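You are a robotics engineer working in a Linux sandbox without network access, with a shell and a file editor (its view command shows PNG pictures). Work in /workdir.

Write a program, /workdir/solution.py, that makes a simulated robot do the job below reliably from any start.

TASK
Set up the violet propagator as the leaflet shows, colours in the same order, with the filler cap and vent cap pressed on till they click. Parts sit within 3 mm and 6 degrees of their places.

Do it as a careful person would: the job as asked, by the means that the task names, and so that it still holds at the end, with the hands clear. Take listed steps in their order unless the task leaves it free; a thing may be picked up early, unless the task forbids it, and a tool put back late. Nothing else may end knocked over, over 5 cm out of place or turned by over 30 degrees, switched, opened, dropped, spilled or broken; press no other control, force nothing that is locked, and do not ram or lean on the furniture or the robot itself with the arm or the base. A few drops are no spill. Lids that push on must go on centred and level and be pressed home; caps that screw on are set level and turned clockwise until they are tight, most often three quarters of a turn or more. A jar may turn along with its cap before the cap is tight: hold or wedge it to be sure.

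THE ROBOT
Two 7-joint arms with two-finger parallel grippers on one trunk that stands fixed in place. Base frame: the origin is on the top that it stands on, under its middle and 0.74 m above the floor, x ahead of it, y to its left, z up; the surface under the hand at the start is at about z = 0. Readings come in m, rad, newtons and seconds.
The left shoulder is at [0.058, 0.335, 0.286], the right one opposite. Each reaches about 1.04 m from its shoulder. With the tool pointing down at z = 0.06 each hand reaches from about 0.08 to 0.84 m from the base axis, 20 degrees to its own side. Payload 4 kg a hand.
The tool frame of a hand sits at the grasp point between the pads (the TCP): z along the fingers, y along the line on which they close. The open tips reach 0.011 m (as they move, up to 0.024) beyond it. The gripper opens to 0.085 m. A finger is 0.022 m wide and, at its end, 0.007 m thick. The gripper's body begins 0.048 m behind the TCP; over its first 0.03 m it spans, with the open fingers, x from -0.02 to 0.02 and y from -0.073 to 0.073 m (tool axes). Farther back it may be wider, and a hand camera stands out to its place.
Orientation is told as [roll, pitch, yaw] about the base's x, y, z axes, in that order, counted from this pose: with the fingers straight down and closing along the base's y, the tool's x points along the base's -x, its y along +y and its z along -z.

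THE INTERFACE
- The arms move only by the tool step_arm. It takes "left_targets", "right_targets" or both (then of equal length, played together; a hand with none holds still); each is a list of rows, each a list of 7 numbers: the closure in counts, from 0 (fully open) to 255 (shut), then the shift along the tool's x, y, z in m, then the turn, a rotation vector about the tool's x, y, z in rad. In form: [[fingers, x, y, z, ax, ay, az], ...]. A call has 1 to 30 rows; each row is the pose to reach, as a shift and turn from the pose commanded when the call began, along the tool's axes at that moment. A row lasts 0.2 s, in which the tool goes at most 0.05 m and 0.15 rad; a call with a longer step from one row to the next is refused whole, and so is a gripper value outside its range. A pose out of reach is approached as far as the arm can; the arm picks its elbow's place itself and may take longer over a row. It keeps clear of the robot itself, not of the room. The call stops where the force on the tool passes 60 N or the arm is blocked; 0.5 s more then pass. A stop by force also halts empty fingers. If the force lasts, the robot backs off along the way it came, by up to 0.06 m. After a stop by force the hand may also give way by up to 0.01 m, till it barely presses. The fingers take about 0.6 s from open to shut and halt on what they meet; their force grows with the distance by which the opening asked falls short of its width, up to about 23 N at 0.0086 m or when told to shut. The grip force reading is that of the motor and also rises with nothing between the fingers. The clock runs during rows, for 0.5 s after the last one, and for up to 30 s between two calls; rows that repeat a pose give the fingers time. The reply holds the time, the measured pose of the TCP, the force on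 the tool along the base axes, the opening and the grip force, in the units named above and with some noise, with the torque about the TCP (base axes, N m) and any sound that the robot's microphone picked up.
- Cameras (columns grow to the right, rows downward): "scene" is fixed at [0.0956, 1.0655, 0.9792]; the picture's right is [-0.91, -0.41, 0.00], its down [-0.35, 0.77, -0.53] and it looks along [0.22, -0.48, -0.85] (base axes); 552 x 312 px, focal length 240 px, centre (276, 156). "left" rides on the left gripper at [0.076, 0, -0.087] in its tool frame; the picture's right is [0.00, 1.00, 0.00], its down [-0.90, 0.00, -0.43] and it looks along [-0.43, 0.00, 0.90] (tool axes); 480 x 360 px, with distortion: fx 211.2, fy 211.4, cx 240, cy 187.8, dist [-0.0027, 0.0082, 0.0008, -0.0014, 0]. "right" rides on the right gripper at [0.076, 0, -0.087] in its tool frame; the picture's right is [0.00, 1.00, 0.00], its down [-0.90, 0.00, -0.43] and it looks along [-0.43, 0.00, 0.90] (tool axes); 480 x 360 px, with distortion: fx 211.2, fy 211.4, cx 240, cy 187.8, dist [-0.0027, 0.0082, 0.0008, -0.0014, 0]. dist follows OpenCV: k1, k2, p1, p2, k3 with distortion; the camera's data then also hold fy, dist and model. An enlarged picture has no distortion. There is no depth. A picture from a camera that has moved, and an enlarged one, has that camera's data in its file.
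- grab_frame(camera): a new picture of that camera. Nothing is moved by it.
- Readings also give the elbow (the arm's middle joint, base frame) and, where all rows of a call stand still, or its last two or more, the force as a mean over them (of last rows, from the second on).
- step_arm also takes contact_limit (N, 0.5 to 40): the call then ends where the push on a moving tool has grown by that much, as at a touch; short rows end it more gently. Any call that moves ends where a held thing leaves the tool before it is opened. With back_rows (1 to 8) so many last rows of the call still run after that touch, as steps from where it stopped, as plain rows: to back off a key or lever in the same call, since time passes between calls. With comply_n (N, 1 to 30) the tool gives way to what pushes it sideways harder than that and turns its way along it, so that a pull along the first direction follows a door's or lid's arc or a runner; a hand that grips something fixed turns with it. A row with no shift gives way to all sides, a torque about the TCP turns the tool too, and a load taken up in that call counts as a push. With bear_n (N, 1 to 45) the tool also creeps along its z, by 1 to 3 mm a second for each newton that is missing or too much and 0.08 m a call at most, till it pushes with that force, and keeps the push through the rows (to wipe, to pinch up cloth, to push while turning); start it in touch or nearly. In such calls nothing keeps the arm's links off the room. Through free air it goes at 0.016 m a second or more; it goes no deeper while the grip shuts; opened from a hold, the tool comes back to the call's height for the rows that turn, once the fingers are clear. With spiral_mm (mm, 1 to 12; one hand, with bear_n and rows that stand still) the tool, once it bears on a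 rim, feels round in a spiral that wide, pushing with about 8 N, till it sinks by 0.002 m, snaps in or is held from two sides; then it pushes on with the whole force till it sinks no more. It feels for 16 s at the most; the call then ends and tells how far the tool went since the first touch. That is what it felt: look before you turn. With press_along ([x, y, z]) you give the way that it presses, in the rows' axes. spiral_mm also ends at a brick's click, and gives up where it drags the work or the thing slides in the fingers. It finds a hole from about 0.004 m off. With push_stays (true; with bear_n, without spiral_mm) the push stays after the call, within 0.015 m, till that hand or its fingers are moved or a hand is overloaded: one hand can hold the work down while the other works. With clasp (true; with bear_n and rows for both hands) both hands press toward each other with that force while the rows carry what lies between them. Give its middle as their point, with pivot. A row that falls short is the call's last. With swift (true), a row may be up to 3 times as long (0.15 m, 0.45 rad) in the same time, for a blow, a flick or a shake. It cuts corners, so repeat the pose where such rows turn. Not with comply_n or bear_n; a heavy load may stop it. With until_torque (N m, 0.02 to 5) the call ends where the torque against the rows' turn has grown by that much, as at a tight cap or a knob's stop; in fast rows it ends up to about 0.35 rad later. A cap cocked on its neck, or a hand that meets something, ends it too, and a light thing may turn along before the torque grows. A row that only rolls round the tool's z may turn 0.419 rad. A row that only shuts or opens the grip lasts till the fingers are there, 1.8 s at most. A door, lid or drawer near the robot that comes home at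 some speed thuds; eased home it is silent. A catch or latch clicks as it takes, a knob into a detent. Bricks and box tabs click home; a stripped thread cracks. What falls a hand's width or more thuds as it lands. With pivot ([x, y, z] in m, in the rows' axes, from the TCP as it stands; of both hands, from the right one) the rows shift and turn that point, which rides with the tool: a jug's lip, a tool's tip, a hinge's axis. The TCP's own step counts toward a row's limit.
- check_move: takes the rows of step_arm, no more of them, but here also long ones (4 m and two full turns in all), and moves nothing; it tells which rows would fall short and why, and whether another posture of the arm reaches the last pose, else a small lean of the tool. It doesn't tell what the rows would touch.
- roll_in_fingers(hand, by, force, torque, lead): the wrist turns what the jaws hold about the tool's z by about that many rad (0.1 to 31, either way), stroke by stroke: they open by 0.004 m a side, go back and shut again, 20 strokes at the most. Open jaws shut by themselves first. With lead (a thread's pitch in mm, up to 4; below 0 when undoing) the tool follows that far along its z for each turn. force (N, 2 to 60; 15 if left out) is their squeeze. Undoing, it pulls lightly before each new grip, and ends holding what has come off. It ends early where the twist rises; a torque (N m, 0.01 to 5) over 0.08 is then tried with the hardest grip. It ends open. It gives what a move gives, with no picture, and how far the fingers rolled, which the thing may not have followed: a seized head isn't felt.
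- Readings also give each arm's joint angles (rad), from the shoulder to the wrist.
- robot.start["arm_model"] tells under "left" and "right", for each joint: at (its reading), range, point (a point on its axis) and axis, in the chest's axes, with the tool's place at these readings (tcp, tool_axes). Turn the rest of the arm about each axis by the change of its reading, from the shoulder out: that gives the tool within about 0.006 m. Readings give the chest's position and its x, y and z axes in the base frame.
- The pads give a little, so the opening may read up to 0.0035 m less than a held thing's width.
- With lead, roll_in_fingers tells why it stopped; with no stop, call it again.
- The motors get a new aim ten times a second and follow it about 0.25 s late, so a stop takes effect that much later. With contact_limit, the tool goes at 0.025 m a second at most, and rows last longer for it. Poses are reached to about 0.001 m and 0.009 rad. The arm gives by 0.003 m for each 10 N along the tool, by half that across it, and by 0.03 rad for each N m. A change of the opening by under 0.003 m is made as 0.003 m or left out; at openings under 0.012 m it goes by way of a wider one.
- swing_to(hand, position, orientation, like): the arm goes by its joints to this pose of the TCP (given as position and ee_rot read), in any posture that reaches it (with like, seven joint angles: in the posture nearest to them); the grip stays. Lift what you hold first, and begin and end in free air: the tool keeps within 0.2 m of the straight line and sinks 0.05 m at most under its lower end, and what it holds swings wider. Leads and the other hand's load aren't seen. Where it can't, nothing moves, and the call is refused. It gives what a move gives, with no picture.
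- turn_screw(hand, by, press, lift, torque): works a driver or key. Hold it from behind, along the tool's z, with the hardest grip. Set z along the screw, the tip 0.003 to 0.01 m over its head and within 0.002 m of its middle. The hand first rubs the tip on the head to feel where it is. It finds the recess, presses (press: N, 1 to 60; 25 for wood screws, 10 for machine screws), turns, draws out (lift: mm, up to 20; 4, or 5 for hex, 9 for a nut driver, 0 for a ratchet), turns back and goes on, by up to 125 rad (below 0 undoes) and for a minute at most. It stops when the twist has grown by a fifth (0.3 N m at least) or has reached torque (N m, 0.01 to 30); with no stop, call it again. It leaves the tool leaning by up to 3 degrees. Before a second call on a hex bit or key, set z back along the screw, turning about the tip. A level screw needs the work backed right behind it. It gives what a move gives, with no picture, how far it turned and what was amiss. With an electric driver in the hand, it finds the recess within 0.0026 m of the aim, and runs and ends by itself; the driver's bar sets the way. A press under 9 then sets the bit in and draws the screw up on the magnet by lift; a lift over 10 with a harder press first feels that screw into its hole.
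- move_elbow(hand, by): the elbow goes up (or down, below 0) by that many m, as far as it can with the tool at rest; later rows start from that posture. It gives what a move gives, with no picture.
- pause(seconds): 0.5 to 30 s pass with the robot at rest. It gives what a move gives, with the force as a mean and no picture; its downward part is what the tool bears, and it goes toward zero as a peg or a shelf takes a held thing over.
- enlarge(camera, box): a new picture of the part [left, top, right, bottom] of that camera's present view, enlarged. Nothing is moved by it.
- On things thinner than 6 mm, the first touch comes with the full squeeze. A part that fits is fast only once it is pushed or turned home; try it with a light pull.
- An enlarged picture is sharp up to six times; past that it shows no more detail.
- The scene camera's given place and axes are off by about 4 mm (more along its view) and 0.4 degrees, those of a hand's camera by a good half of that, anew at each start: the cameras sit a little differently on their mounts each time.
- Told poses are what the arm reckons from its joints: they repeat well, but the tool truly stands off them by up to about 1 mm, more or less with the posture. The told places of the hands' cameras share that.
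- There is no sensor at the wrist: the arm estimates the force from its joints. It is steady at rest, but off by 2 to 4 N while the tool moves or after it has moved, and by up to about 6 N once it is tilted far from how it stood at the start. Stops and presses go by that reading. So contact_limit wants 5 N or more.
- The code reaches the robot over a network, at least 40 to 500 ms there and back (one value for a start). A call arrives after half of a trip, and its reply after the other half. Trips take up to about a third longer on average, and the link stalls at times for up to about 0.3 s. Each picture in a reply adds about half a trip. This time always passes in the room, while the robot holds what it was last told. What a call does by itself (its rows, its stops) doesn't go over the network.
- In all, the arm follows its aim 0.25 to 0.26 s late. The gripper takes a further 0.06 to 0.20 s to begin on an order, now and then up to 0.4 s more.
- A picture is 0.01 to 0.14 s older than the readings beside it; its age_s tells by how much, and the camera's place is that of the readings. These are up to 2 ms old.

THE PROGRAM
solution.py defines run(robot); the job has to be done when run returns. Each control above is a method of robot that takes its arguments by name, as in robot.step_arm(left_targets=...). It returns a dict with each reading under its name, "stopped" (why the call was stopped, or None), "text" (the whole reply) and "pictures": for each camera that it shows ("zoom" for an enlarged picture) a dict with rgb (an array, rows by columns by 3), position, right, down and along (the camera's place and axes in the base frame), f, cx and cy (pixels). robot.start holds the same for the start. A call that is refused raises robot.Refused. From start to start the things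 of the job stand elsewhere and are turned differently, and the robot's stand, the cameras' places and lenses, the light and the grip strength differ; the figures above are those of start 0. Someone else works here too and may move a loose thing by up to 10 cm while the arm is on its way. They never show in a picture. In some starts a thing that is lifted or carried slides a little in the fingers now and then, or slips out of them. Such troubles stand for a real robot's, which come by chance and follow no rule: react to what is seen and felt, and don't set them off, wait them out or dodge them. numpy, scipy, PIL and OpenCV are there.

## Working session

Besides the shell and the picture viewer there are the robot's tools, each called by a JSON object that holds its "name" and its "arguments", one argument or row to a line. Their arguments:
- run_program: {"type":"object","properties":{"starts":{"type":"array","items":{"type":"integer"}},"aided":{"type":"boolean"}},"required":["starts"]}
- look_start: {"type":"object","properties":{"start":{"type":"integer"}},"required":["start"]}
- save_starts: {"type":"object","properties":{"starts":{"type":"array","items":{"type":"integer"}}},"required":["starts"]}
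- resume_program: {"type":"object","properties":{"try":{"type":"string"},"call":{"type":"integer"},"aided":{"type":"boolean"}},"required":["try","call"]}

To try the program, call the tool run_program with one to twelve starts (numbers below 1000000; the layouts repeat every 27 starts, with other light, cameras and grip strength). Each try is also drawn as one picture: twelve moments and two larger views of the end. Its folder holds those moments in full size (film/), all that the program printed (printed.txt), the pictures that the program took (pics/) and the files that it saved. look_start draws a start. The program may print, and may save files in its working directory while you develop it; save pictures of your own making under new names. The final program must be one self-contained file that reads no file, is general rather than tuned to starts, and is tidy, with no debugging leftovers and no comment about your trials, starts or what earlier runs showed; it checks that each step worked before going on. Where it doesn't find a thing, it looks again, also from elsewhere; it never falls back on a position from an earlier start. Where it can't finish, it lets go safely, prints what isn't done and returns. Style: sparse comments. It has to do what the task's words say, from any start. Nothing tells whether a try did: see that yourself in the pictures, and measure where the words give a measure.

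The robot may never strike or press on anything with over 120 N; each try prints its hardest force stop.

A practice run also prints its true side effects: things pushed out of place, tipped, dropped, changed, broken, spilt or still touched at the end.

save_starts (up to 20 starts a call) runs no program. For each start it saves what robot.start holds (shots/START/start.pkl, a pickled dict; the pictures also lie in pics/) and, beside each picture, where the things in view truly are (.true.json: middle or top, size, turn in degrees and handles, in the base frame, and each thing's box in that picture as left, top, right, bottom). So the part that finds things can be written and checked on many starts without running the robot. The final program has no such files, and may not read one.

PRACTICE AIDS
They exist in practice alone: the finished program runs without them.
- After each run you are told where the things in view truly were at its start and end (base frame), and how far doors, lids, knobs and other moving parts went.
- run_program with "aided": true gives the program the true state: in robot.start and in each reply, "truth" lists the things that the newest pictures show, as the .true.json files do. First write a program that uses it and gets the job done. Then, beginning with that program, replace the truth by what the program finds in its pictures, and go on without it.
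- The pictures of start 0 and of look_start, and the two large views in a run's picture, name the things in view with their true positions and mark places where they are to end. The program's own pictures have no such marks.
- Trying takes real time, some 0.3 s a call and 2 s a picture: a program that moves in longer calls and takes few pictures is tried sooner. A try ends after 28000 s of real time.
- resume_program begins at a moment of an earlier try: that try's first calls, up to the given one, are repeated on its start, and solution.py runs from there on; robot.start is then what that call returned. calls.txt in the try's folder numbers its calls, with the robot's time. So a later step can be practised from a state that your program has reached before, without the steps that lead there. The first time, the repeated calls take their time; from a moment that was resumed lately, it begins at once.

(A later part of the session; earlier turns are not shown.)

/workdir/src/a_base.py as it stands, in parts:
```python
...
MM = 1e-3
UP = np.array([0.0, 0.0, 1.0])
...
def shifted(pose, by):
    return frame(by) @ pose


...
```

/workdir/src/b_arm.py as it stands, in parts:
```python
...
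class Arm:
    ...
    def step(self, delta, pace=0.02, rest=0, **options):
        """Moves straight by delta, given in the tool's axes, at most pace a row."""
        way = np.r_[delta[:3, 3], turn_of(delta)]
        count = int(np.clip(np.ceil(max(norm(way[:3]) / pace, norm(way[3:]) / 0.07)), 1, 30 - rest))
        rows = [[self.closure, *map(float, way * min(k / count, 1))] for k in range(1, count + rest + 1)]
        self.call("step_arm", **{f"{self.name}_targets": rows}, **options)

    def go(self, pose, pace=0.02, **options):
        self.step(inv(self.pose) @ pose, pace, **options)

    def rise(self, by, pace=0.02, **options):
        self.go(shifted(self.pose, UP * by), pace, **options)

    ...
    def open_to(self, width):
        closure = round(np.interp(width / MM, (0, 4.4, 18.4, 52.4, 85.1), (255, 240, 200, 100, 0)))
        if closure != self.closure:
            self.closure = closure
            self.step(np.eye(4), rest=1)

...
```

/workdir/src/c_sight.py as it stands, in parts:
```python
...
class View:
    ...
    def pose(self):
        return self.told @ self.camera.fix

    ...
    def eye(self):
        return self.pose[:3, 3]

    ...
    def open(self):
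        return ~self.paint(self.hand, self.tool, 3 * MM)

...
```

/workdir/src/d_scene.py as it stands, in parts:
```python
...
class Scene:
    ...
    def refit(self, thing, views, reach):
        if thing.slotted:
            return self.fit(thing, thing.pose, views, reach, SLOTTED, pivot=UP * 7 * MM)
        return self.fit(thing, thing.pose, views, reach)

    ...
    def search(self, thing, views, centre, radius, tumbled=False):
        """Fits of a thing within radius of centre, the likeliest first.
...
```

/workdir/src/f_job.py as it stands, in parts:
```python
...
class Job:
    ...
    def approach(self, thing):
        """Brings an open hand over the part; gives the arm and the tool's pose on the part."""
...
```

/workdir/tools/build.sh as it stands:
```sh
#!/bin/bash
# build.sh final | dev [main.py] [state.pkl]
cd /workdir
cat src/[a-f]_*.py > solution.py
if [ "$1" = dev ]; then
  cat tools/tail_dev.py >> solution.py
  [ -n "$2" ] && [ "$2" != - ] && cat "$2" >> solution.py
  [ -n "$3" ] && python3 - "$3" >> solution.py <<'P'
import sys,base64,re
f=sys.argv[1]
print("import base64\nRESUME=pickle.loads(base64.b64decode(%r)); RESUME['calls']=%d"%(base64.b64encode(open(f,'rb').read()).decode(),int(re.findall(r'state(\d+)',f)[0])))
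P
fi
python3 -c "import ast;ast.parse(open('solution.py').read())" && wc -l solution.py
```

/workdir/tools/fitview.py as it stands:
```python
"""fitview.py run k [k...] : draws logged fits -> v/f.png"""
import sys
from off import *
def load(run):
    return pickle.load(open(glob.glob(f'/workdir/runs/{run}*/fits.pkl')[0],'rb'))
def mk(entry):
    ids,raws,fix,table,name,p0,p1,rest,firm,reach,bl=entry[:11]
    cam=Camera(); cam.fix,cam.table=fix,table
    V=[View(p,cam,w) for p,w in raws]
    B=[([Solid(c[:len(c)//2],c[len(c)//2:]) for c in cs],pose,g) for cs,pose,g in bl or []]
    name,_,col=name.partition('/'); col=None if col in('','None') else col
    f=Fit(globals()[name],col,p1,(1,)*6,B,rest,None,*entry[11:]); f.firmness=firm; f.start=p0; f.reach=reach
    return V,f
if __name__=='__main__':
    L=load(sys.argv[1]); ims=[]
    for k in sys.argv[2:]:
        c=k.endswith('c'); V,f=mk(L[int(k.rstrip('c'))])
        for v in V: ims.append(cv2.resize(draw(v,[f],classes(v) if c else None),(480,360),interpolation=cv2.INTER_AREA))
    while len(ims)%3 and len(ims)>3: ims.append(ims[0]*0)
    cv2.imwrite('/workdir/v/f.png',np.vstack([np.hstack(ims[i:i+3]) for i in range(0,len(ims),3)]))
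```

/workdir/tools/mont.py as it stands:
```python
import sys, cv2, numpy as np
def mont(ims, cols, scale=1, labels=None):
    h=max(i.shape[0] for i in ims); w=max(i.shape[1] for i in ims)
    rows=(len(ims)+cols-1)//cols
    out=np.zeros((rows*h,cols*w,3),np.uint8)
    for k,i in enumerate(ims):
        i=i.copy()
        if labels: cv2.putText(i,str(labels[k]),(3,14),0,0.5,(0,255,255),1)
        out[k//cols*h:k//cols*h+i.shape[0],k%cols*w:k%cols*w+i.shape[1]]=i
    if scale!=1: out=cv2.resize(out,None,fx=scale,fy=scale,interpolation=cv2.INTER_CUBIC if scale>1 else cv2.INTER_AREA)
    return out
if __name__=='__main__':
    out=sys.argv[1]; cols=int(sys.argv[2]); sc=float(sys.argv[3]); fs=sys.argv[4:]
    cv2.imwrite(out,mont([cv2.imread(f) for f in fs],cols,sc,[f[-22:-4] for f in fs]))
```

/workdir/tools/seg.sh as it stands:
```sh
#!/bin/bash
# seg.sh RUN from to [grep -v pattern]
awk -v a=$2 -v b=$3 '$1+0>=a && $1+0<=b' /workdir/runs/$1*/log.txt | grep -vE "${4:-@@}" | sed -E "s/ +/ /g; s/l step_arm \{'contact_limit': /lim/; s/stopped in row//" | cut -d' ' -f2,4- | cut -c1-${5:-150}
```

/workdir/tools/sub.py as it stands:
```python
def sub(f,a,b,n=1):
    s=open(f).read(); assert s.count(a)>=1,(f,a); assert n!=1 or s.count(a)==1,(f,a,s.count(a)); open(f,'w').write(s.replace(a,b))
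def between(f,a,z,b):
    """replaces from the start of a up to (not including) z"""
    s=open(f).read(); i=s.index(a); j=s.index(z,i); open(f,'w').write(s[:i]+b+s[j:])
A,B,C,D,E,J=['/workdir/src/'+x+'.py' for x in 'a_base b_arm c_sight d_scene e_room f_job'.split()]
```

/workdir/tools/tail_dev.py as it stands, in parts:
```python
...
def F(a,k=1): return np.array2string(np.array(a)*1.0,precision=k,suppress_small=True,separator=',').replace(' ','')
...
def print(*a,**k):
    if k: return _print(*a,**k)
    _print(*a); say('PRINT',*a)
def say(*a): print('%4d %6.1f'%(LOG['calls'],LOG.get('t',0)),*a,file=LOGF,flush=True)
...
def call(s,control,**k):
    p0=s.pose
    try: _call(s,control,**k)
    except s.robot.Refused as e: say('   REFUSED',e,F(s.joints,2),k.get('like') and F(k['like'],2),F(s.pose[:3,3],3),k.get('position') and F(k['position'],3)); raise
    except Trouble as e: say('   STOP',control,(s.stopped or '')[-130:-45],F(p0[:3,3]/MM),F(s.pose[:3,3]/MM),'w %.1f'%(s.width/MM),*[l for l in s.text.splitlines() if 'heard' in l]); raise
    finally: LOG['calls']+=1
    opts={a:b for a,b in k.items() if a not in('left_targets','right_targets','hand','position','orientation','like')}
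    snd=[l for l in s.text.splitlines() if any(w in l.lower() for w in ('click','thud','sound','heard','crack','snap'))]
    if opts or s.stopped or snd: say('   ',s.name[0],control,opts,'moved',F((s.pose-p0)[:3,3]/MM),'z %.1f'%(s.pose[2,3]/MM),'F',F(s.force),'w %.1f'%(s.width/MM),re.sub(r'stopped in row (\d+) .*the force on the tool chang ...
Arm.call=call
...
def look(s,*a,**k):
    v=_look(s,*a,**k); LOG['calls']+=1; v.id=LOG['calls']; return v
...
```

```bash
cd /workdir; tools/seg.sh 023 169 290 'STATE|GRIP' | head -90
```

```text
169 PLAN pink label left hold 0 yaw 70 pitch 0 inpart 0 0.4s
175 measure#0 stand score 0.49 sup 0.79 col 1.00 at [525.5,341.8,0.] -109.9 tilt 0 chg [0.8,-0.7,0.][0.1,0.1,-0.3]
175 fit#7 pink label sup 0.97 col 1.00 at [519.1,323.3,8.] -109.9 chg [-0.4,0.3,0.][-0.5,-0.1,-0.] 
177 lim8} moved [-1.,-0.4,-25.5] z 59.8 F [1.9,-2.4,-0.6] w 21.6 
178 fit#8 pink label sup 1.00 col 0.90 at [519.,323.7,8.] -110.1 chg [-0.3,-0.2,0.][-0.3,-0.3,-0.2] 
181 fit#9 pink label sup 0.94 col 1.00 at [520.5,323.1,43.7] -110.4 chg [-0.,0.,0.7][0.1,0.4,-0.2] 
181 fit#10 pink label sup 0.94 col 1.00 at [520.3,322.7,44.5] -110.4 chg [0.4,0.,1.5][0.1,0.5,-0.2] 
181 FUMBLE pink label (0, 0, 0, 0)
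181 STOP step_arm [519.4,322.8,95.1] [519.3,322.8,94.4] w 0.0
182 PRINT Trying again: the pink label is not where it was.
182 SEEK pink label
185 search#12 pink label score 0.28 sup 0.80 col 0.71 at [521.8,322.6,8.] 81.5 tilt 0 
185 search#16 pink label score 0.24 sup 0.80 col 0.71 at [521.8,322.5,8.] 81.4 tilt 0 
188 search#23 pink label score 0.39 sup 0.85 col 0.95 at [518.4,324.9,5.2] -110.7 tilt 3 free
188 search#25 pink label score 0.36 sup 0.82 col 0.95 at [518.6,325.7,4.9] 69.5 tilt 4 free
193 search#38 pink label score 0.37 sup 0.81 col 0.94 at [519.6,322.8,7.9] -109.2 tilt 0 
193 search#36 pink label score 0.36 sup 0.80 col 0.93 at [519.5,323.,7.7] 70.5 tilt 0 
193 PLAN pink label left hold 0 yaw -109 pitch -0 inpart 0 0.3s
198 measure#47 stand score 0.64 sup 0.86 col 1.00 at [526.9,341.9,-0.1] -109.8 tilt 0 chg [-0.5,1.3,-0.1][-0.1,-0.2,0.1]
198 fit#54 pink label sup 0.99 col 0.99 at [520.5,322.4,8.] -109.7 chg [0.1,1.,0.1][0.7,0.,-0.4] 
200 lim8} moved [0.,-0.2,-25.6] z 59.4 F [-1.5,-1.9,-1.1] w 22.1 
201 fit#55 pink label sup 0.94 col 0.87 at [520.6,322.3,8.] -109.7 chg [0.1,0.1,0.][0.1,0.2,-0.] 
204 fit#56 pink label sup 0.99 col 0.97 at [521.6,322.6,43.2] -109.2 chg [-0.2,-0.1,0.4][-0.1,0.1,0.] 
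204 fit#57 pink label sup 0.93 col 0.98 at [522.1,324.1,46.1] -109.1 chg [-1.7,-0.,3.3][-0.1,1.4,0.1] 
210 fit#58 pink label sup 0.94 col 1.00 at [336.,702.8,79.6] -87.4 chg [-0.5,0.1,0.1][0.2,0.3,0.1] seat [-0.1,1.3,35.2][0.4,0.2,0.5]
210 fit#59 pink label sup 0.95 col 1.00 at [336.,704.,82.] -86.9 chg [-1.7,0.1,2.4][0.1,0.1,0.6] seat [-1.4,1.3,37.5][0.3,-0.1,0.9]
210 measure#60 holder score 0.87 sup 0.96 col 0.98 at [376.9,585.7,4.2] -87.9 tilt 0 chg [0.3,1.6,-0.3][0.,0.1,0.]
210 fit#61 holder sup 0.92 col 1.00 at [376.8,585.6,4.1] -87.8 chg [0.1,-0.,-0.1][-0.1,-0.1,0.] seat [0.1,-0.,0.2][0.1,0.,0.]
212 fit#62 pink label sup 1.00 col 1.00 at [336.9,701.9,63.9] -87.8 chg [0.1,0.2,0.4][0.2,-0.1,0.1] seat [0.3,0.6,19.7][0.3,-0.2,0.1]
212 fit#63 pink label sup 0.96 col 0.97 at [336.9,703.5,67.3] -87.5 chg [-1.6,0.2,3.8][0.2,-0.8,0.3] seat [-1.3,0.6,23.2][0.3,-0.8,0.3]
212 fit#64 holder sup 0.92 col 1.00 at [376.9,585.6,4.1] -87.8 chg [0.,0.1,0.][0.,0.,0.] seat [0.,0.1,0.2][0.1,0.,0.]
214 fit#65 pink label sup 0.97 col 1.00 at [335.9,702.4,59.6] -87.8 chg [-0.,-0.1,0.1][-0.1,-0.1,0.] seat [-0.2,-0.5,15.4][-0.3,0.,0.1]
214 fit#66 pink label sup 0.97 col 0.97 at [335.8,703.8,62.6] -87.4 chg [-1.5,-0.1,3.1][-0.3,-0.7,0.4] seat [-1.7,-0.5,18.4][-0.5,-0.6,0.5]
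214 fit#67 holder sup 0.92 col 0.99 at [377.,585.8,4.] -87.8 chg [-0.2,0.1,-0.1][0.,-0.,0.] seat [-0.2,0.1,0.1][0.1,-0.,0.]
215 lim6} moved [-0.1,0.4,-14.8] z 95.4 F [0.1,-3.2,-1.] w 1.9 TOUCH15
215 LEFT 0.8 of 15.6 pink label
218 fit#68 holder sup 0.92 col 1.00 at [377.,585.9,4.2] -87.8 chg [-0.1,0.,0.2][-0.,0.,-0.] seat [-0.1,-0.,0.3][0.,0.,-0.]
218 fit#69 pink label sup 0.99 col 1.00 at [336.4,702.4,44.2] -88.2 chg [0.,-0.1,-0.1][0.5,-0.,-0.3] seat [0.,-0.1,-0.1][0.5,-0.,-0.3]
218 SEAT pink label True
218 PLAN blue label left hold 0 yaw 70 pitch 9 inpart 9 0.3s
224 measure#70 stand score 0.60 sup 0.84 col 1.00 at [528.3,341.5,-0.] -109.4 tilt 0 chg [-0.7,2.8,-0.][0.,-0.,0.5]
224 fit#77 blue label sup 0.97 col 0.96 at [548.4,398.2,8.] -109.1 chg [-0.2,0.,0.][0.1,0.1,0.4] 
226 lim8} moved [1.3,-0.2,-28.4] z 59.7 F [0.3,-2.4,-1.4] w 22.1 
227 fit#78 blue label sup 1.00 col 0.82 at [548.1,398.1,8.] -108.5 chg [0.2,-0.2,-0.][0.1,-0.5,0.5] 
230 fit#79 blue label sup 0.94 col 0.95 at [549.9,397.6,43.9] -108.3 chg [0.4,-0.2,0.9][-0.1,0.1,0.4] 
230 fit#80 blue label sup 0.94 col 0.94 at [549.8,397.1,45.2] -108.4 chg [0.9,-0.1,2.2][-0.,0.2,0.4] 
230 FUMBLE blue label (-0.06, 0, 0, 0)
230 STOP step_arm [549.9,401.4,95.5] [489.7,401.2,95.1] w 0.0
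231 PRINT Trying again: the blue label is not where it was.
231 SEEK blue label
234 search#88 blue label score 0.49 sup 1.00 col 0.78 at [525.4,396.,1.] -136.0 tilt 90 
234 search#90 blue label score 0.47 sup 1.00 col 0.78 at [525.4,395.9,1.] -136.6 tilt 90 
238 search#100 blue label score 0.44 sup 0.90 col 0.84 at [525.2,395.8,1.1] -176.3 tilt 90 
238 search#102 blue label score 0.43 sup 0.90 col 0.84 at [525.2,395.8,1.1] -175.8 tilt 90 
240 search#112 blue label score 0.50 sup 0.90 col 0.86 at [525.1,395.8,1.1] -179.5 tilt 90 
240 search#114 blue label score 0.44 sup 0.90 col 0.86 at [525.1,395.7,1.2] 179.9 tilt 90 
240 PLAN blue label left hold 1 yaw -11 pitch 0 inpart 90 3.0s
245 measure#117 blue label score 0.63 sup 0.87 col 0.90 at [525.3,395.4,0.8] -118.6 tilt 90 chg [0.3,-0.4,-0.3][-0.1,-0.3,-0.]
247 lim8} moved [-0.2,-0.4,-12.4] z 21.9 F [1.7,-1.3,-1.5] w 45.6 
248 fit#118 blue label sup 0.91 col 0.91 at [525.2,395.5,0.9] -107.7 chg [-0.,0.1,0.1][-0.,0.1,0.] 
251 PRINT Trying again: the blue label is not where it was.
251 SEEK blue label
253 search#126 blue label score 0.45 sup 0.92 col 0.85 at [525.5,392.4,1.] 45.1 tilt 90 
253 search#128 blue label score 0.41 sup 0.92 col 0.85 at [525.5,392.4,1.] 44.9 tilt 90 
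255 search#138 blue label score 0.44 sup 0.84 col 0.84 at [525.,393.4,1.2] -95.3 tilt 90 
255 search#140 blue label score 0.36 sup 0.84 col 0.84 at [525.,393.4,1.2] -95.7 tilt 90 
257 search#150 blue label score 0.47 sup 0.87 col 0.85 at [524.9,393.4,0.7] 56.8 tilt 90 
257 search#152 blue label score 0.03 sup 0.42 col 0.60 at [485.1,410.6,1.2] -114.0 tilt 90 
257 PLAN blue label left hold 1 yaw 168 pitch 0 inpart 90 3.0s
261 measure#155 blue label score 0.73 sup 0.91 col 0.91 at [524.7,393.1,0.9] 92.9 tilt 90 chg [0.3,0.3,0.1][0.1,-0.1,-0.]
263 lim8} moved [0.4,0.4,-9.8] z 23.5 F [0.6,-1.1,-0.9] w 44.9 
264 fit#156 blue label sup 0.91 col 0.90 at [524.8,393.,0.9] 81.2 chg [0.1,0.,-0.1][0.1,0.1,0.] 
267 PRINT Trying again: the blue label is not where it was.
267 SEEK blue label
269 search#163 blue label score 0.68 sup 1.00 col 0.83 at [524.9,393.1,-0.5] -56.9 tilt 88 free
269 search#166 blue label score 0.37 sup 0.85 col 0.82 at [524.9,393.1,1.] -83.3 tilt 90 
271 search#176 blue label score 0.35 sup 0.79 col 0.86 at [525.,393.,0.8] 3.1 tilt 90 
271 search#169 blue label score 0.04 sup 0.47 col 0.63 at [494.3,394.,-11.7] -12.9 tilt 8 free
274 search#188 blue label score 0.41 sup 0.83 col 0.86 at [524.9,392.7,1.1] 60.2 tilt 90 
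274 search#190 blue label score 0.31 sup 0.83 col 0.86 at [524.9,392.7,1.1] 60.6 tilt 90 
274 PLAN blue label left hold 1 yaw -12 pitch -0 inpart 90 3.3s
278 measure#193 blue label score 0.56 sup 0.84 col 0.90 at [525.3,392.8,0.9] -97.4 tilt 90 chg [-0.1,-0.2,-0.3][-0.1,-0.1,-0.]
280 lim8} moved [0.3,-1.6,-11.4] z 23.0 F [0.2,-1.2,-1.] w 44.9 
281 fit#194 blue label sup 0.90 col 0.91 at [525.3,392.9,1.] -106.1 chg [-0.1,0.1,0.][-0.,0.1,-0.] 
284 PRINT Trying again: the blue label is not where it was.
284 SEEK blue label
286 search#202 blue label score 0.38 sup 0.92 col 0.81 at [525.9,393.,1.] 62.3 tilt 90 
286 search#204 blue label score 0.37 sup 0.92 col 0.81 at [525.9,393.,1.] 62.1 tilt 90 
288 search#214 blue label score 0.37 sup 0.85 col 0.83 at [525.5,393.9,1.2] -109.0 tilt 90 
288 search#216 blue label score 0.35 sup 0.85 col 0.83 at [525.5,393.9,1.2] -108.8 tilt 90 
```

```bash
cd /workdir; sed -n '245,254p' runs/023_start130/calls.txt | cut -c1-330; sed -n '76,82p' runs/023_start130/calls.txt | cut -c1-330; wc -l runs/023_start130/calls.txt;  python3 tools/fitview.py 023 117 118
```

```text
245 545.1 s enlarge
246 546.7 s step_arm
247 548.1 s step_arm
248 548.4 s enlarge
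249 550.5 s step_arm
250 552.5 s step_arm
251 553.8 s step_arm
252 556.7 s swing_to
253 557.0 s enlarge
254 563.3 s swing_to
76 223.0 s step_arm
77 223.4 s enlarge
78 223.8 s enlarge
79 225.8 s step_arm
80 227.6 s step_arm
81 227.9 s enlarge
82 230.8 s step_arm
352 runs/023_start130/calls.txt
```

View /workdir/v/f.png

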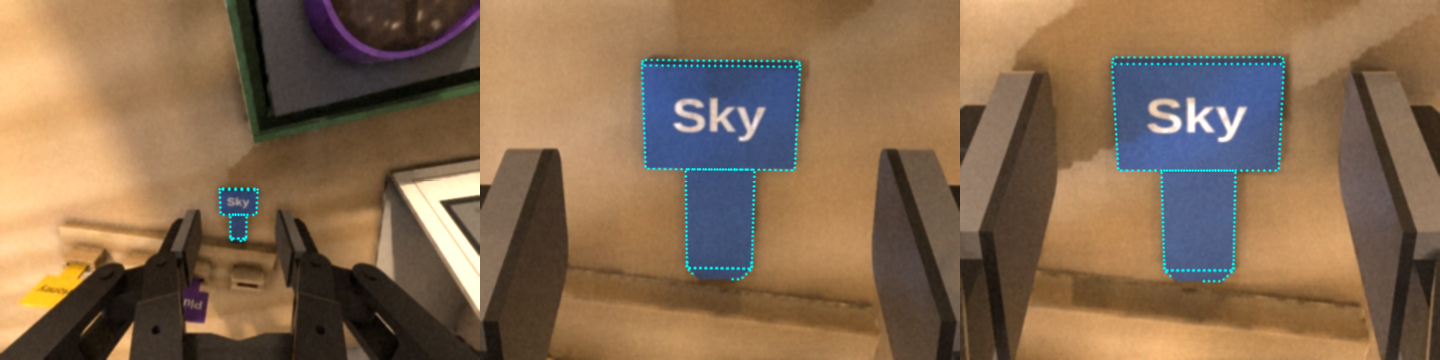

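```bash
cd /workdir; python3 - <<'E'
exec(open('/workdir/tools/sub.py').read())
sub('/workdir/tools/tail_dev.py',"    if opts or s.stopped or snd:","    if opts or s.stopped or snd or (s.closure==255 and c0!=255):")
sub('/workdir/tools/tail_dev.py',"    p0=s.pose\n","    p0=s.pose; c0=getattr(s,'c0',0); s.c0=s.closure\n")
E
cat > /tmp/main.py <<'E'
def MAIN(job):
    th=job.scene['blue label']
    arm,g=job.approach(th); t=th.pose@g; say('target z',t[2,3])
    for dz in (4,3,2,1,0,-1):
        arm.open_to(.034)
        arm.go(shifted(t,UP*(dz+4)*MM),.005); arm.go(shifted(t,UP*dz*MM),.002,rest=2,contact_limit=8)
        arm.open_to(0); say('dz',dz,'z %.1f'%(arm.pose[2,3]/MM),'w %.1f'%(arm.width/MM),F(arm.force)); arm.look(th.handle)
        if .02<arm.width<.03:
            arm.rise(.02,.005); say('lifted w %.1f'%(arm.width/MM)); arm.look(th.handle); arm.rise(-.02,.005)
    arm.open_to(.04); arm.rise(.05)
E
tools/build.sh dev /tmp/main.py runs/023_start130/state240.pkl
```

```text
2017 solution.py
```

{"name": "resume_program", "arguments": {
  "try": "023_start130",
  "call": 240
}}

```text
start 130: the program ran to its end; ended at 591 s after 39 calls; force stops 0; side effects: none; picture: runs/024_start130/film.png
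truly, at the start (base frame, m): water trough middle [0.375, 0.585, 0.024], turned -88.0 degrees; pot holder middle [0.315, 0.858, 0.034], turned -1.0 degrees; pink pot middle [0.108, 0.617, 0.037], turned 137.0 degrees; pink plant label middle [0.518, 0.323, 0.03], turned -110.0 degrees; blue pot middle [0.243, 0.578, 0.037], turned -20.0 degrees; blue plant label middle [0.546, 0.398, 0.03], turned -110.0 degrees; yellow pot middle [0.206, 0.213, 0.037], turned 12.0 degrees; yellow plant label middle [0.504, 0.286, 0.03], turned -110.0 degrees; purple pot middle [0.146, 0.495, 0.037], turned 126.0 degrees; purple plant label middle [0.531, 0.361, 0.03], turned -110.0 degrees; clear dome middle [0.265, 1.011, 0.048], turned -173.0 degrees; filler cap middle [0.204, 0.738, 0.008], turned 158.0 degrees; vent cap middle [0.271, 0.442, 0.007], turned -164.0 degrees; hanger hook middle [0.345, 0.065, 0.071], turned -90.0 degrees; hook block middle [0.345, 0.065, 0.01], turned -90.0 degrees; ant moat middle [0.235, 0.065, 0.013], turned -90.0 degrees
truly, at the end (base frame, m): water trough middle [0.375, 0.585, 0.024], turned -88.0 degrees; pot holder middle [0.376, 0.586, 0.038], turned -88.0 degrees; pink pot middle [0.385, 0.704, 0.048], turned 117.0 degrees; pink plant label middle [0.335, 0.702, 0.066], turned -88.0 degrees; blue pot middle [0.388, 0.635, 0.048], turned -33.0 degrees; blue plant label middle [0.505, 0.402, 0.001], turned -100.0 degrees; yellow pot middle [0.392, 0.539, 0.048], turned 77.0 degrees; yellow plant label middle [0.508, 0.285, 0.03], turned -111.0 degrees; purple pot middle [0.395, 0.468, 0.048], turned 93.0 degrees; purple plant label middle [0.535, 0.36, 0.03], turned -111.0 degrees; clear dome middle [0.265, 1.011, 0.048], turned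 -173.0 degrees; filler cap middle [0.204, 0.738, 0.008], turned 158.0 degrees; vent cap middle [0.271, 0.442, 0.007], turned -164.0 degrees; nectar dish middle [0.3, -0.32, 0.048], turned -90.0 degrees
Not in place: blue label, yellow label, purple label, filler cap, dome, vent cap.
```

```bash
cd /workdir; tools/seg.sh 024 240 400 'STATE|GRIP' | head -50
```

```text
240 PLAN blue label left hold 1 yaw -11 pitch 0 inpart 90 3.7s
245 measure#0 blue label score 0.64 sup 0.88 col 0.90 at [525.2,395.7,0.8] -82.9 tilt 90 chg [0.,-0.3,-0.1][-0.1,-0.2,0.1]
245 target z 0.022844313465013973
248 lim8} moved [-0.1,1.1,-4.2] z 26.8 F [2.3,-1.6,-1.1] w 33.6 
249 l step_arm {} moved [0.1,0.,0.1] z 26.9 F [2.3,-1.6,-0.9] w 0.0 
249 dz 4 z 26.9 w 0.0 [2.3,-1.6,-0.9]
253 lim8} moved [-0.1,-1.2,-4.7] z 25.6 F [2.1,-1.9,-0.4] w 34.1 
254 l step_arm {} moved [0.,-0.1,0.4] z 26.0 F [1.6,-1.7,0.7] w 0.0 
254 dz 3 z 26.0 w 0.0 [1.6,-1.7,0.7]
258 lim8} moved [-0.2,0.3,-3.7] z 25.2 F [2.9,-0.6,-0.4] w 34.1 
259 l step_arm {} moved [0.,0.3,0.7] z 25.9 F [2.9,-1.3,1.1] w 0.0 
259 dz 2 z 25.9 w 0.0 [2.9,-1.3,1.1]
263 lim8} moved [0.1,-0.2,-4.3] z 23.5 F [0.2,-1.2,-2.1] w 34.1 
264 l step_arm {} moved [0.8,-0.2,2.4] z 25.9 F [0.1,-1.7,2.4] w 0.0 
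264 dz 1 z 25.9 w 0.0 [0.1,-1.7,2.4]
268 lim8} moved [0.1,-0.2,-1.2] z 23.5 F [-1.8,-2.,1.9] w 34.1 
269 l step_arm {} moved [1.8,0.5,2.2] z 25.7 F [0.2,-1.8,5.9] w 0.0 
269 dz 0 z 25.7 w 0.0 [0.2,-1.8,5.9]
273 lim8} moved [-0.1,0.2,-0.1] z 23.2 F [0.3,-2.2,3.6] w 34.1 
274 l step_arm {} moved [0.5,0.5,2.8] z 26.0 F [0.4,-3.2,8.4] w 0.0 
274 dz -1 z 26.0 w 0.0 [0.4,-3.2,8.4]
279 PRINT Not in place: blue label, yellow label, purple label, filler cap, dome, vent cap.
```

```bash
cd /workdir; ls runs/024*/pics/*.png | tail -n 8; python3 tools/mont.py v/f.png 3 1 $(ls runs/024*/pics/*zoom*.png | tail -n 6)
```

```text
runs/024_start130/pics/281_zoom.png
runs/024_start130/pics/282_zoom.png
runs/024_start130/pics/288_zoom.png
runs/024_start130/pics/293_zoom.png
runs/024_start130/pics/298_zoom.png
runs/024_start130/pics/303_zoom.png
runs/024_start130/pics/309_zoom.png
runs/024_start130/pics/314_zoom.png
```

View /workdir/v/f.png

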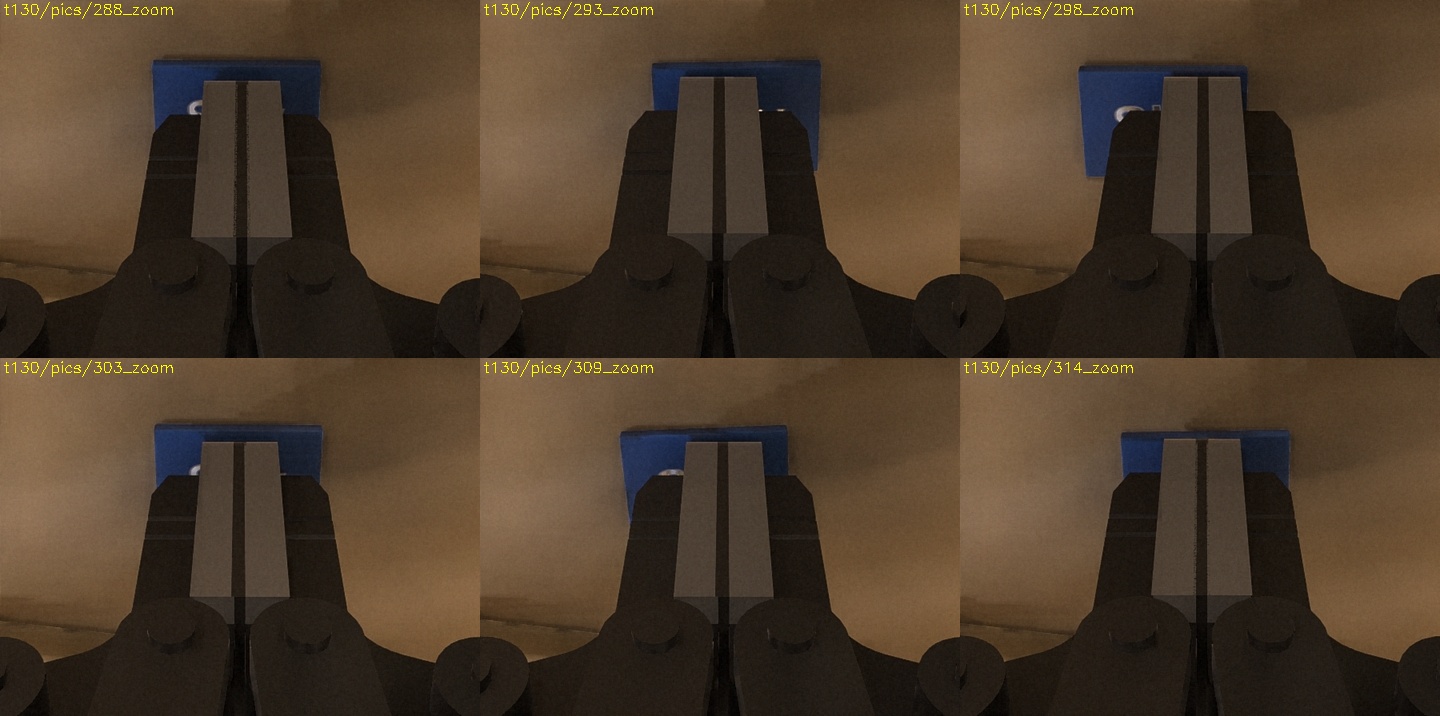

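```bash
cd /workdir; cat > /tmp/main.py <<'E'
def MAIN(job):
    th=job.scene['blue label']
    arm,g=job.approach(th); t=th.pose@g
    for w,dz in ((25,0),(24,0),(22.5,0),(21,0),(25,-1.5),(23.5,-1.5),(22,-1.5),(24,.8)):
        arm.open_to(.032)
        arm.go(shifted(t,UP*8*MM),.005); f=job.scene.refit(th,[arm.look(th.handle)],6*MM); th.pose=f.pose; t=th.pose@g
        arm.go(shifted(t,UP*dz*MM),.002,rest=2); F0=arm.force
        arm.open_to(w*MM); arm.step(np.eye(4),rest=2); say('ask',w,'dz',dz,'z %.1f'%(arm.pose[2,3]/MM),'w %.1f'%(arm.width/MM),F(F0),F(arm.force),re.findall(r'left_grip_force.*',arm.text))
        arm.rise(.015,.003); v=arm.look(th.handle); say('lifted w %.1f'%(arm.width/MM),re.findall(r'left_grip_force.*',arm.text)); arm.rise(-.013,.003)
    arm.open_to(.04); arm.rise(.05)
E
tools/build.sh dev /tmp/main.py runs/023_start130/state240.pkl
```

```text
2017 solution.py
```

{"name": "resume_program", "arguments": {
  "try": "023_start130",
  "call": 240
}}

```text
start 130: the program ran to its end; ended at 640 s after 69 calls; force stops 0; side effects: none; picture: runs/025_start130/film.png
truly, at the start (base frame, m): water trough middle [0.375, 0.585, 0.024], turned -88.0 degrees; pot holder middle [0.315, 0.858, 0.034], turned -1.0 degrees; pink pot middle [0.108, 0.617, 0.037], turned 137.0 degrees; pink plant label middle [0.518, 0.323, 0.03], turned -110.0 degrees; blue pot middle [0.243, 0.578, 0.037], turned -20.0 degrees; blue plant label middle [0.546, 0.398, 0.03], turned -110.0 degrees; yellow pot middle [0.206, 0.213, 0.037], turned 12.0 degrees; yellow plant label middle [0.504, 0.286, 0.03], turned -110.0 degrees; purple pot middle [0.146, 0.495, 0.037], turned 126.0 degrees; purple plant label middle [0.531, 0.361, 0.03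], turned -110.0 degrees; clear dome middle [0.265, 1.011, 0.048], turned -173.0 degrees; filler cap middle [0.204, 0.738, 0.008], turned 158.0 degrees; vent cap middle [0.271, 0.442, 0.007], turned -164.0 degrees; hanger hook middle [0.345, 0.065, 0.071], turned -90.0 degrees; hook block middle [0.345, 0.065, 0.01], turned -90.0 degrees; ant moat middle [0.235, 0.065, 0.013], turned -90.0 degrees
truly, at the end (base frame, m): water trough middle [0.375, 0.585, 0.024], turned -88.0 degrees; pot holder middle [0.376, 0.586, 0.038], turned -88.0 degrees; pink pot middle [0.385, 0.704, 0.048], turned 117.0 degrees; blue pot middle [0.388, 0.635, 0.048], turned -33.0 degrees; blue plant label middle [0.501, 0.399, 0.001], turned -97.0 degrees; yellow pot middle [0.392, 0.539, 0.048], turned 77.0 degrees; purple pot middle [0.395, 0.468, 0.048], turned 93.0 degrees; purple plant label middle [0.535, 0.36, 0.03], turned -111.0 degrees; clear dome middle [0.265, 1.011, 0.048], turned -173.0 degrees; filler cap middle [0.204, 0.738, 0.008], turned 158.0 degrees; vent cap middle [0.271, 0.442, 0.007], turned -164.0 degrees; nectar dish middle [0.3, -0.32, 0.048], turned -90.0 degrees
Not in place: blue label, yellow label, purple label, filler cap, dome, vent cap.
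```

```bash
cd /workdir; tools/seg.sh 025 240 400 'STATE|GRIP|fit#' | head -50; python3 tools/mont.py v/f.png 4 .7 $(ls runs/025*/pics/*zoom*.png | tail -n 16 | awk 'NR%2==0')
```

```text
240 PLAN blue label left hold 1 yaw -11 pitch 0 inpart 90 3.1s
245 measure#0 blue label score 0.61 sup 0.86 col 0.91 at [525.3,395.6,0.9] -98.5 tilt 90 chg [0.1,-0.2,-0.2][-0.1,-0.2,0.]
251 ask 25 dz 0 z 24.9 w 24.5 [1.2,0.,-0.4] [0.6,0.,2.2] ['left_grip_force: 0.1']
253 lifted w 24.5 ['left_grip_force: 0.0']
260 ask 24 dz 0 z 25.8 w 23.5 [0.5,-1.2,-1.3] [-0.3,-2.1,2.5] ['left_grip_force: 0.4']
262 lifted w 23.5 ['left_grip_force: 0.0']
269 ask 22.5 dz 0 z 25.9 w 22.1 [0.1,-0.6,-0.6] [-0.4,-0.4,5.5] ['left_grip_force: 0.4']
271 lifted w 21.6 ['left_grip_force: 0.1']
278 ask 21 dz 0 z 25.9 w 17.3 [0.4,-1.4,0.3] [-1.4,-2.,5.1] ['left_grip_force: 0.8']
280 lifted w 20.9 ['left_grip_force: 0.1']
287 ask 25 dz -1.5 z 25.7 w 22.3 [-0.5,-1.5,3.9] [-0.6,-1.2,9.9] ['left_grip_force: 2.1']
289 lifted w 24.7 ['left_grip_force: 0.0']
296 ask 23.5 dz -1.5 z 25.7 w 23.3 [1.4,-0.2,4.6] [0.9,0.1,7.4] ['left_grip_force: 0.1']
298 lifted w 23.3 ['left_grip_force: 0.0']
305 ask 22 dz -1.5 z 26.1 w 19.9 [0.8,-3.6,2.9] [0.1,0.,7.1] ['left_grip_force: 6.0']
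305 STOP step_arm  4 (left hand): the held thing left the too [491.4,404.7,26.1] [490.5,404.,32.] w 22.3
306 GAVE UP the left arm  4 (left hand): the held thing left the tool; the commanded pose is now the measured one
309 PRINT Not in place: blue label, yellow label, purple label, filler cap, dome, vent cap.
```

View /workdir/v/f.png

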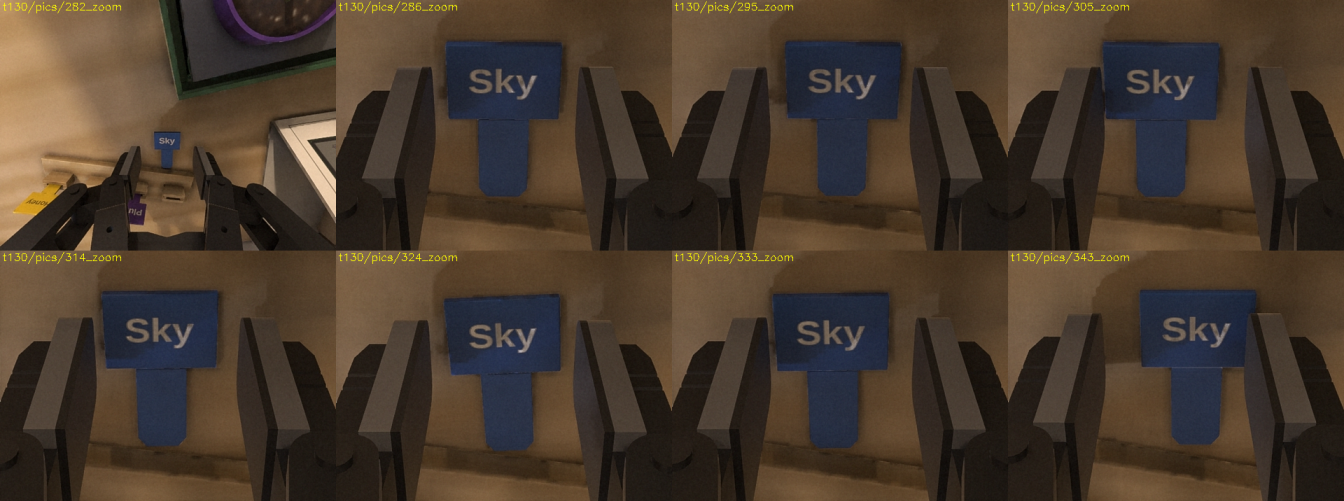

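```bash
cd /workdir; for f in runs/0*/log.txt runs/0[01]*/printed.txt; do [ -f $f ] || continue; grep -q FUMBLE $f && continue; python3 - $f <<'P'
import sys,re
f=sys.argv[1]; n=0; cur=''; out=[]
for l in open(f):
    if 'PLAN' in l: n+=1; cur=' '.join(l.split('PLAN')[1].split()[:2])
    if 'left the too' in l or 'thud' in l or ('STOP' in l and 'w 0.0' in l): out.append(f'DROP@{n}:{cur}')
    m=re.search(r'GRIP (.*) \[(.*)\] \[(.*)\]',l)
    if m and max(abs(float(x)) for x in m[2].split(','))>3: out.append(f'slide@{n}:{m[1]}[{m[2]}]')
if n>1 or out: print(f.split('/')[1],n,*out)
P
done
```

```text
015_start1 12
016_start1 2
016_start2 10
016_start3 2
017_start3 12 DROP@12:vent cap DROP@12:vent cap DROP@12:vent cap
017_start4 12
017_start5 12
017_start6 13
020_start4 2
021_start115 12
021_start116 11
021_start117 7 DROP@4:yellow pot slide@7:pink label[5.,-0.,-2.4]
021_start118 6 DROP@1:holder ('left', DROP@1:holder ('left',
021_start119 6 DROP@1:holder ('left', DROP@1:holder ('left', DROP@6:purple pot DROP@6:purple pot DROP@6:purple pot
021_start121 12 slide@4:yellow pot[-1.1,0.,5.1] slide@6:pink label[4.3,0.2,-1.4] slide@7:blue label[2.5,0.,3.1] slide@7:blue label[-2.,-0.1,6.1]
022_start120 14
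022_start122 13 slide@9:purple label[3.2,0.1,-5.3]
022_start130 12
025_start130 1 DROP@1:blue label DROP@1:blue label
017_start3 0 DROP@0:
```

```bash
cd /workdir; grep -n -A14 "PLAN vent" runs/017_start3/log.txt | sed -E 's/ +/ /g' | cut -c1-190 | head -40; grep -n -B3 -A8 -E "GRIP blue label \[(2.5|-2.)" runs/021_start121/log.txt | sed -E 's/ +/ /g' | cut -c1-170
```

```text
184: 309 414.5 PLAN vent cap ('left', 'yaw 149', 'tilt 34') 1.5s
185- 314 424.1 fit#110 vent cap sup 0.92 col 0.94 at [341.1,596.9,0.6] 104.1 chg [-2.5,3.7,1.2][0.,0.,0.4] 
186- 316 426.6 l step_arm {'contact_limit': 8} moved [0.9,-0.1,-19.2] z 29.0 F [0.8,0.,1.] w 57.5 
187- 319 429.6 fit#111 vent cap sup 0.98 col 0.86 at [340.3,596.8,36.1] 104.2 chg [-0.6,0.1,0.2][0.5,-0.2,0.] 
188- 319 429.6 STATE after take vent cap
189- 324 435.5 fit#112 dome sup 0.82 col 1.00 at [455.6,524.8,41.1] 88.3 chg [-6.6,-3.2,0.][-0.3,-0.,0.2] seat [-6.6,-3.2,0.][-0.3,-0.,0.2]
190- 325 435.5 fit#113 vent cap sup 0.94 col 0.83 at [451.,531.3,158.9] 43.4 chg [-0.2,-0.2,-0.][-1.1,1.1,-0.1] seat [6.5,4.2,30.7][-0.4,1.6,-44.9]
191- 325 435.5 fit#114 dome sup 0.70 col 1.00 at [455.5,524.8,40.9] 88.3 chg [0.,0.1,-0.2][0.2,0.,0.] seat [0.,0.1,-0.2][0.2,0.,0.]
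192- 327 437.4 fit#115 vent cap sup 0.93 col 0.87 at [456.2,524.7,141.3] 43.3 chg [0.1,0.1,-0.2][0.4,-0.4,-0.1] seat [-0.,-0.9,13.4][-0.,-0.8,-45.]
193- 327 437.4 fit#116 dome sup 0.75 col 1.00 at [455.3,524.8,41.4] 88.3 chg [0.,0.2,0.5][0.1,0.,-0.] seat [0.,0.2,0.5][0.1,0.,-0.]
194- 328 439.1 l step_arm {'contact_limit': 6} moved [-0.1,0.,0.] z 170.0 F [0.1,0.9,1.8] w 37.2 TOUCH4
195- 328 439.1 LEFT 12.9 of 12.9 vent cap
196- 330 439.9 fit#117 vent cap sup 0.95 col 0.87 at [456.1,524.7,141.1] 43.5 chg [0.,0.,-0.][0.3,-0.1,0.1] seat [-0.,-0.8,12.8][0.,-1.1,-44.8]
197- 330 439.9 fit#118 dome sup 0.80 col 1.00 at [455.3,524.8,41.3] 88.3 chg [0.,-0.,-0.][0.,-0.,-0.] seat [0.,-0.,-0.][0.,-0.,-0.]
198- 332 440.9 fit#119 vent cap sup 0.95 col 0.88 at [455.7,524.8,141.1] 42.9 chg [0.1,0.1,-0.][0.3,-0.4,-0.1] seat [0.1,-0.3,12.7][0.3,-0.7,-45.5]
355- 334 514.9 fit#213 blue label sup 1.00 col 0.90 at [396.5,78.1,8.1] -88.5 chg [-0.4,0.6,0.1][0.7,-0.1,0.2] 
356- 337 518.6 fit#214 blue label sup 0.75 col 0.60 at [395.,78.9,40.] -88.8 chg [-1.2,-0.1,-3.1][-0.2,-2.7,-0.2] 
357- 337 518.6 fit#215 blue label sup 0.81 col 0.77 at [394.9,76.3,34.7] -89.3 chg [1.3,-0.2,-8.4][-0.1,-2.1,-0.7] 
358: 337 518.6 GRIP blue label [2.5,0.,3.1] [0.2,-2.7,0.2]
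359- 337 518.6 STATE after take blue label
360- 342 523.8 fit#216 blue label sup 0.84 col 0.75 at [485.6,259.4,78.8] -91.7 chg [0.4,0.1,-0.4][0.1,-0.4,-0.] seat [-0.4,1.4,34.6][-0.,-0.2,179.7]
361- 342 523.8 fit#217 blue label sup 0.98 col 0.90 at [485.6,260.9,73.1] -92.4 chg [-1.1,0.1,-6.1][0.4,5.8,-0.7] seat [1.1,1.4,29.][-9.7,0.3,178.8]
362: 342 523.8 GRIP blue label [-2.,-0.1,6.1] [-0.5,5.8,0.7]
363- 342 523.8 fit#218 holder sup 0.85 col 0.98 at [452.6,308.8,4.3] 88.5 chg [0.1,-0.4,0.2][-0.1,0.,-0.] seat [0.1,-0.4,0.4][-0.,0.,-0.]
364- 342 523.8 fit#219 holder sup 0.97 col 1.00 at [452.5,308.8,4.3] 88.5 chg [-0.,0.1,-0.1][0.1,-0.,-0.] seat [-0.,0.1,0.3][0.1,0.,-0.]
365- 344 526.3 fit#220 blue label sup 0.96 col 0.91 at [487.7,259.1,62.4] -91.4 chg [0.2,-0.2,-0.4][-0.2,-1.,-0.] seat [-0.7,-0.4,18.1][-1.5,-0.2,-179.9]
366- 344 526.3 fit#221 blue label sup 1.00 col 0.95 at [487.6,255.7,56.5] -90.7 chg [3.5,-0.1,-6.3][-0.4,-3.3,0.7] seat [-4.1,-0.4,12.2][-5.1,0.2,-179.1]
367- 344 526.3 GRIP blue label [0.3,-0.,0.4] [0.2,-1.,0.]
368- 344 526.3 fit#222 holder sup 0.94 col 1.00 at [452.6,308.6,4.1] 88.5 chg [-0.2,-0.1,-0.2][0.,0.,0.] seat [-0.2,-0.1,0.1][0.1,0.,0.]
369- 345 528.8 l step_arm {'contact_limit': 6} moved [0.6,0.,-1.6] z 121.3 F [-0.6,-1.2,0.4] w 2.1 TOUCH6
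370- 345 528.8 LEFT 16.7 of 18.3 blue label
```

```bash
cd /workdir; grep -n -B4 -A3 -E "left the too|thud" runs/017_start3/log.txt | sed -E 's/ +/ /g' | cut -c1-230 | head -24; for r in 021_start117 021_start118 021_start119; do grep -n -B3 -A1 -E "left the too|thud|STOP" runs/$r/log.txt | sed -E 's/ +/ /g' | cut -c1-190 | head -16; done; head -5 runs/021_start117/calls.txt; tail -3 runs/021_start117/printed.txt
```

```text
290- 417 507.1 fit#189 vent cap sup 0.97 col 0.89 at [456.5,526.1,140.5] 120.2 chg [0.,0.,-0.1][1.3,-1.3,0.1] seat [-0.2,1.9,12.5][2.,-0.9,30.2]
291- 417 507.1 fit#190 dome sup 0.75 col 1.00 at [458.2,526.4,41.3] 90.0 chg [-0.,0.1,0.3][-0.,0.1,-0.] seat [-0.,0.1,0.3][-0.,0.1,-0.]
292- 418 508.7 l step_arm {'contact_limit': 6} moved [0.8,1.8,-2.6] z 149.7 F [-0.1,2.9,2.6] w 21.2 TOUCH4
293- 418 508.7 LEFT 9.6 of 12.2 vent cap
294: 419 509.8 l step_arm {} moved [0.6,-0.1,2.3] z 152.0 F [1.9,1.,0.1] w 0.0 stopped in row 1 (left hand): the held thing left the tool; the commanded pose is now the measured one
295: 419 509.8 PRINT the left arm was stopped: stopped in row 1 (left hand): the held thing left the tool; the commanded pose is now the measured one
296- 421 515.0 l swing_to {} moved [-27.7,29.4,-175.8] z 136.8 F [0.3,3.,5.8] w 0.0 stopped (left hand): the force on the tool passed its limit at 89 N (the readings are from after the stop); the commanded pose is now the measured
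297- 421 515.0 Traceback (most recent call last):
298- File "solution.py", line 1433, in install
--
310- self.step(inv(self.pose) @ pose, pace, **options)
311- ~~~~~~~~~^^^^^^^^^^^^^^^^^^^^^^^^^^^^^^^^^^^^^^^^
312- File "solution.py", line 368, in step
313- raise Trouble(f"the {self.name} arm was stopped: {self.stopped}")
314:<run_path>.Trouble: the left arm was stopped: stopped in row 1 (left hand): the held thing left the tool; the commanded pose is now the measured one
315-
316-During handling of the above exception, another exception occurred:
317-
95- 140 274.0 fit#57 yellow pot sup 0.82 col 0.75 at [474.9,341.7,0.6] 67.2 chg [1.6,-2.5,0.6][0.1,0.1,-0.8] 
96- 142 278.3 l step_arm {'contact_limit': 8} moved [-0.7,0.3,-21.3] z 60.4 F [0.1,3.,1.5] w 71.9 
97- 143 278.3 fit#58 yellow pot sup 0.83 col 0.71 at [474.9,341.6,0.4] 66.5 chg [-0.,-0.,-0.2][0.,-0.,-0.7] 
98: 144 282.4 STOP step_arm [472.,341.6,60.9] [471.6,341.3,95.1] w 11.7
99: 145 282.4 PRINT the left arm stopped in row 5 (left hand): the held thing left the tool; the commanded pose is now the measured one
100- 147 284.7 fit#59 yellow pot sup 0.35 col 0.37 at [276.4,103.1,0.] 46.6 chg [5.5,3.9,0.][-0.,0.,-0.] 
9- 55 122.0 fit#5 holder sup 0.86 col 0.97 at [306.7,838.8,35.6] -0.1 chg [0.3,0.5,0.4][0.,-0.,0.3] 
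10- 55 122.0 GRIP holder [0.5,0.2,-0.4] [-0.,0.,-0.3]
11- 55 122.0 STATE after take holder
12: 55 124.5 STOP step_arm [306.6,851.9,103.7] [306.4,851.6,134.5] w 0.0
13: 56 124.5 PRINT the left arm stopped in row 2 (left hand): the held thing left the tool; the commanded pose is now the measured one
14- 58 126.7 fit#6 holder sup 0.79 col 0.98 at [305.9,864.1,0.] 1.5 chg [-0.1,-0.2,0.][-0.,-0.,-0.1] 
9- 54 121.9 fit#5 holder sup 0.32 col 0.55 at [285.2,834.3,31.7] 6.9 chg [-0.1,1.4,-4.][-6.3,0.3,0.] 
10- 54 121.9 GRIP holder [0.2,0.1,1.3] [0.6,-1.2,0.1]
11- 54 121.9 STATE after take holder
12: 54 124.0 STOP swing_to [283.4,847.2,104.4] [283.5,847.1,104.1] w 0.0
13: 55 124.0 PRINT the left arm stopped (left hand): the held thing left the tool; the commanded pose is now the measured one
14- 57 126.0 fit#6 holder sup 0.82 col 0.92 at [285.6,828.4,-0.1] 6.8 chg [1.,-0.1,-0.1][0.,-0.,-0.2] 
--
244- 265 396.6 fit#152 purple pot sup 0.84 col 0.80 at [448.4,164.5,35.4] 102.9 chg [0.2,0.9,-0.5][0.7,-0.6,1.] 
245- 265 396.6 GRIP purple pot [-0.4,0.4,0.5] [0.2,-0.9,-0.7]
246- 265 396.6 STATE after take purple pot
247: 266 400.6 STOP swing_to [450.,163.8,153.6] [473.1,277.2,154.7] w 0.0
248: 267 400.6 PRINT the left arm stopped (left hand): the held thing left the tool; the commanded pose is now the measured one
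249- 269 402.6 fit#153 purple pot sup 0.22 col 0.21 at [447.1,177.8,-0.] 88.7 chg [-3.7,9.2,-0.][0.,-0.,-1.] 
--
278- ~~~~~^^^^^^^^^^^^^^^
279- File "solution.py", line 368, in call
1 5.0 s swing_to
2 9.8 s swing_to
3 13.8 s swing_to
4 18.9 s swing_to
5 21.4 s swing_to
    raise Trouble(f"the {thing.name} could not be put in its place")
<run_path>.Trouble: the pink label could not be put in its place
```

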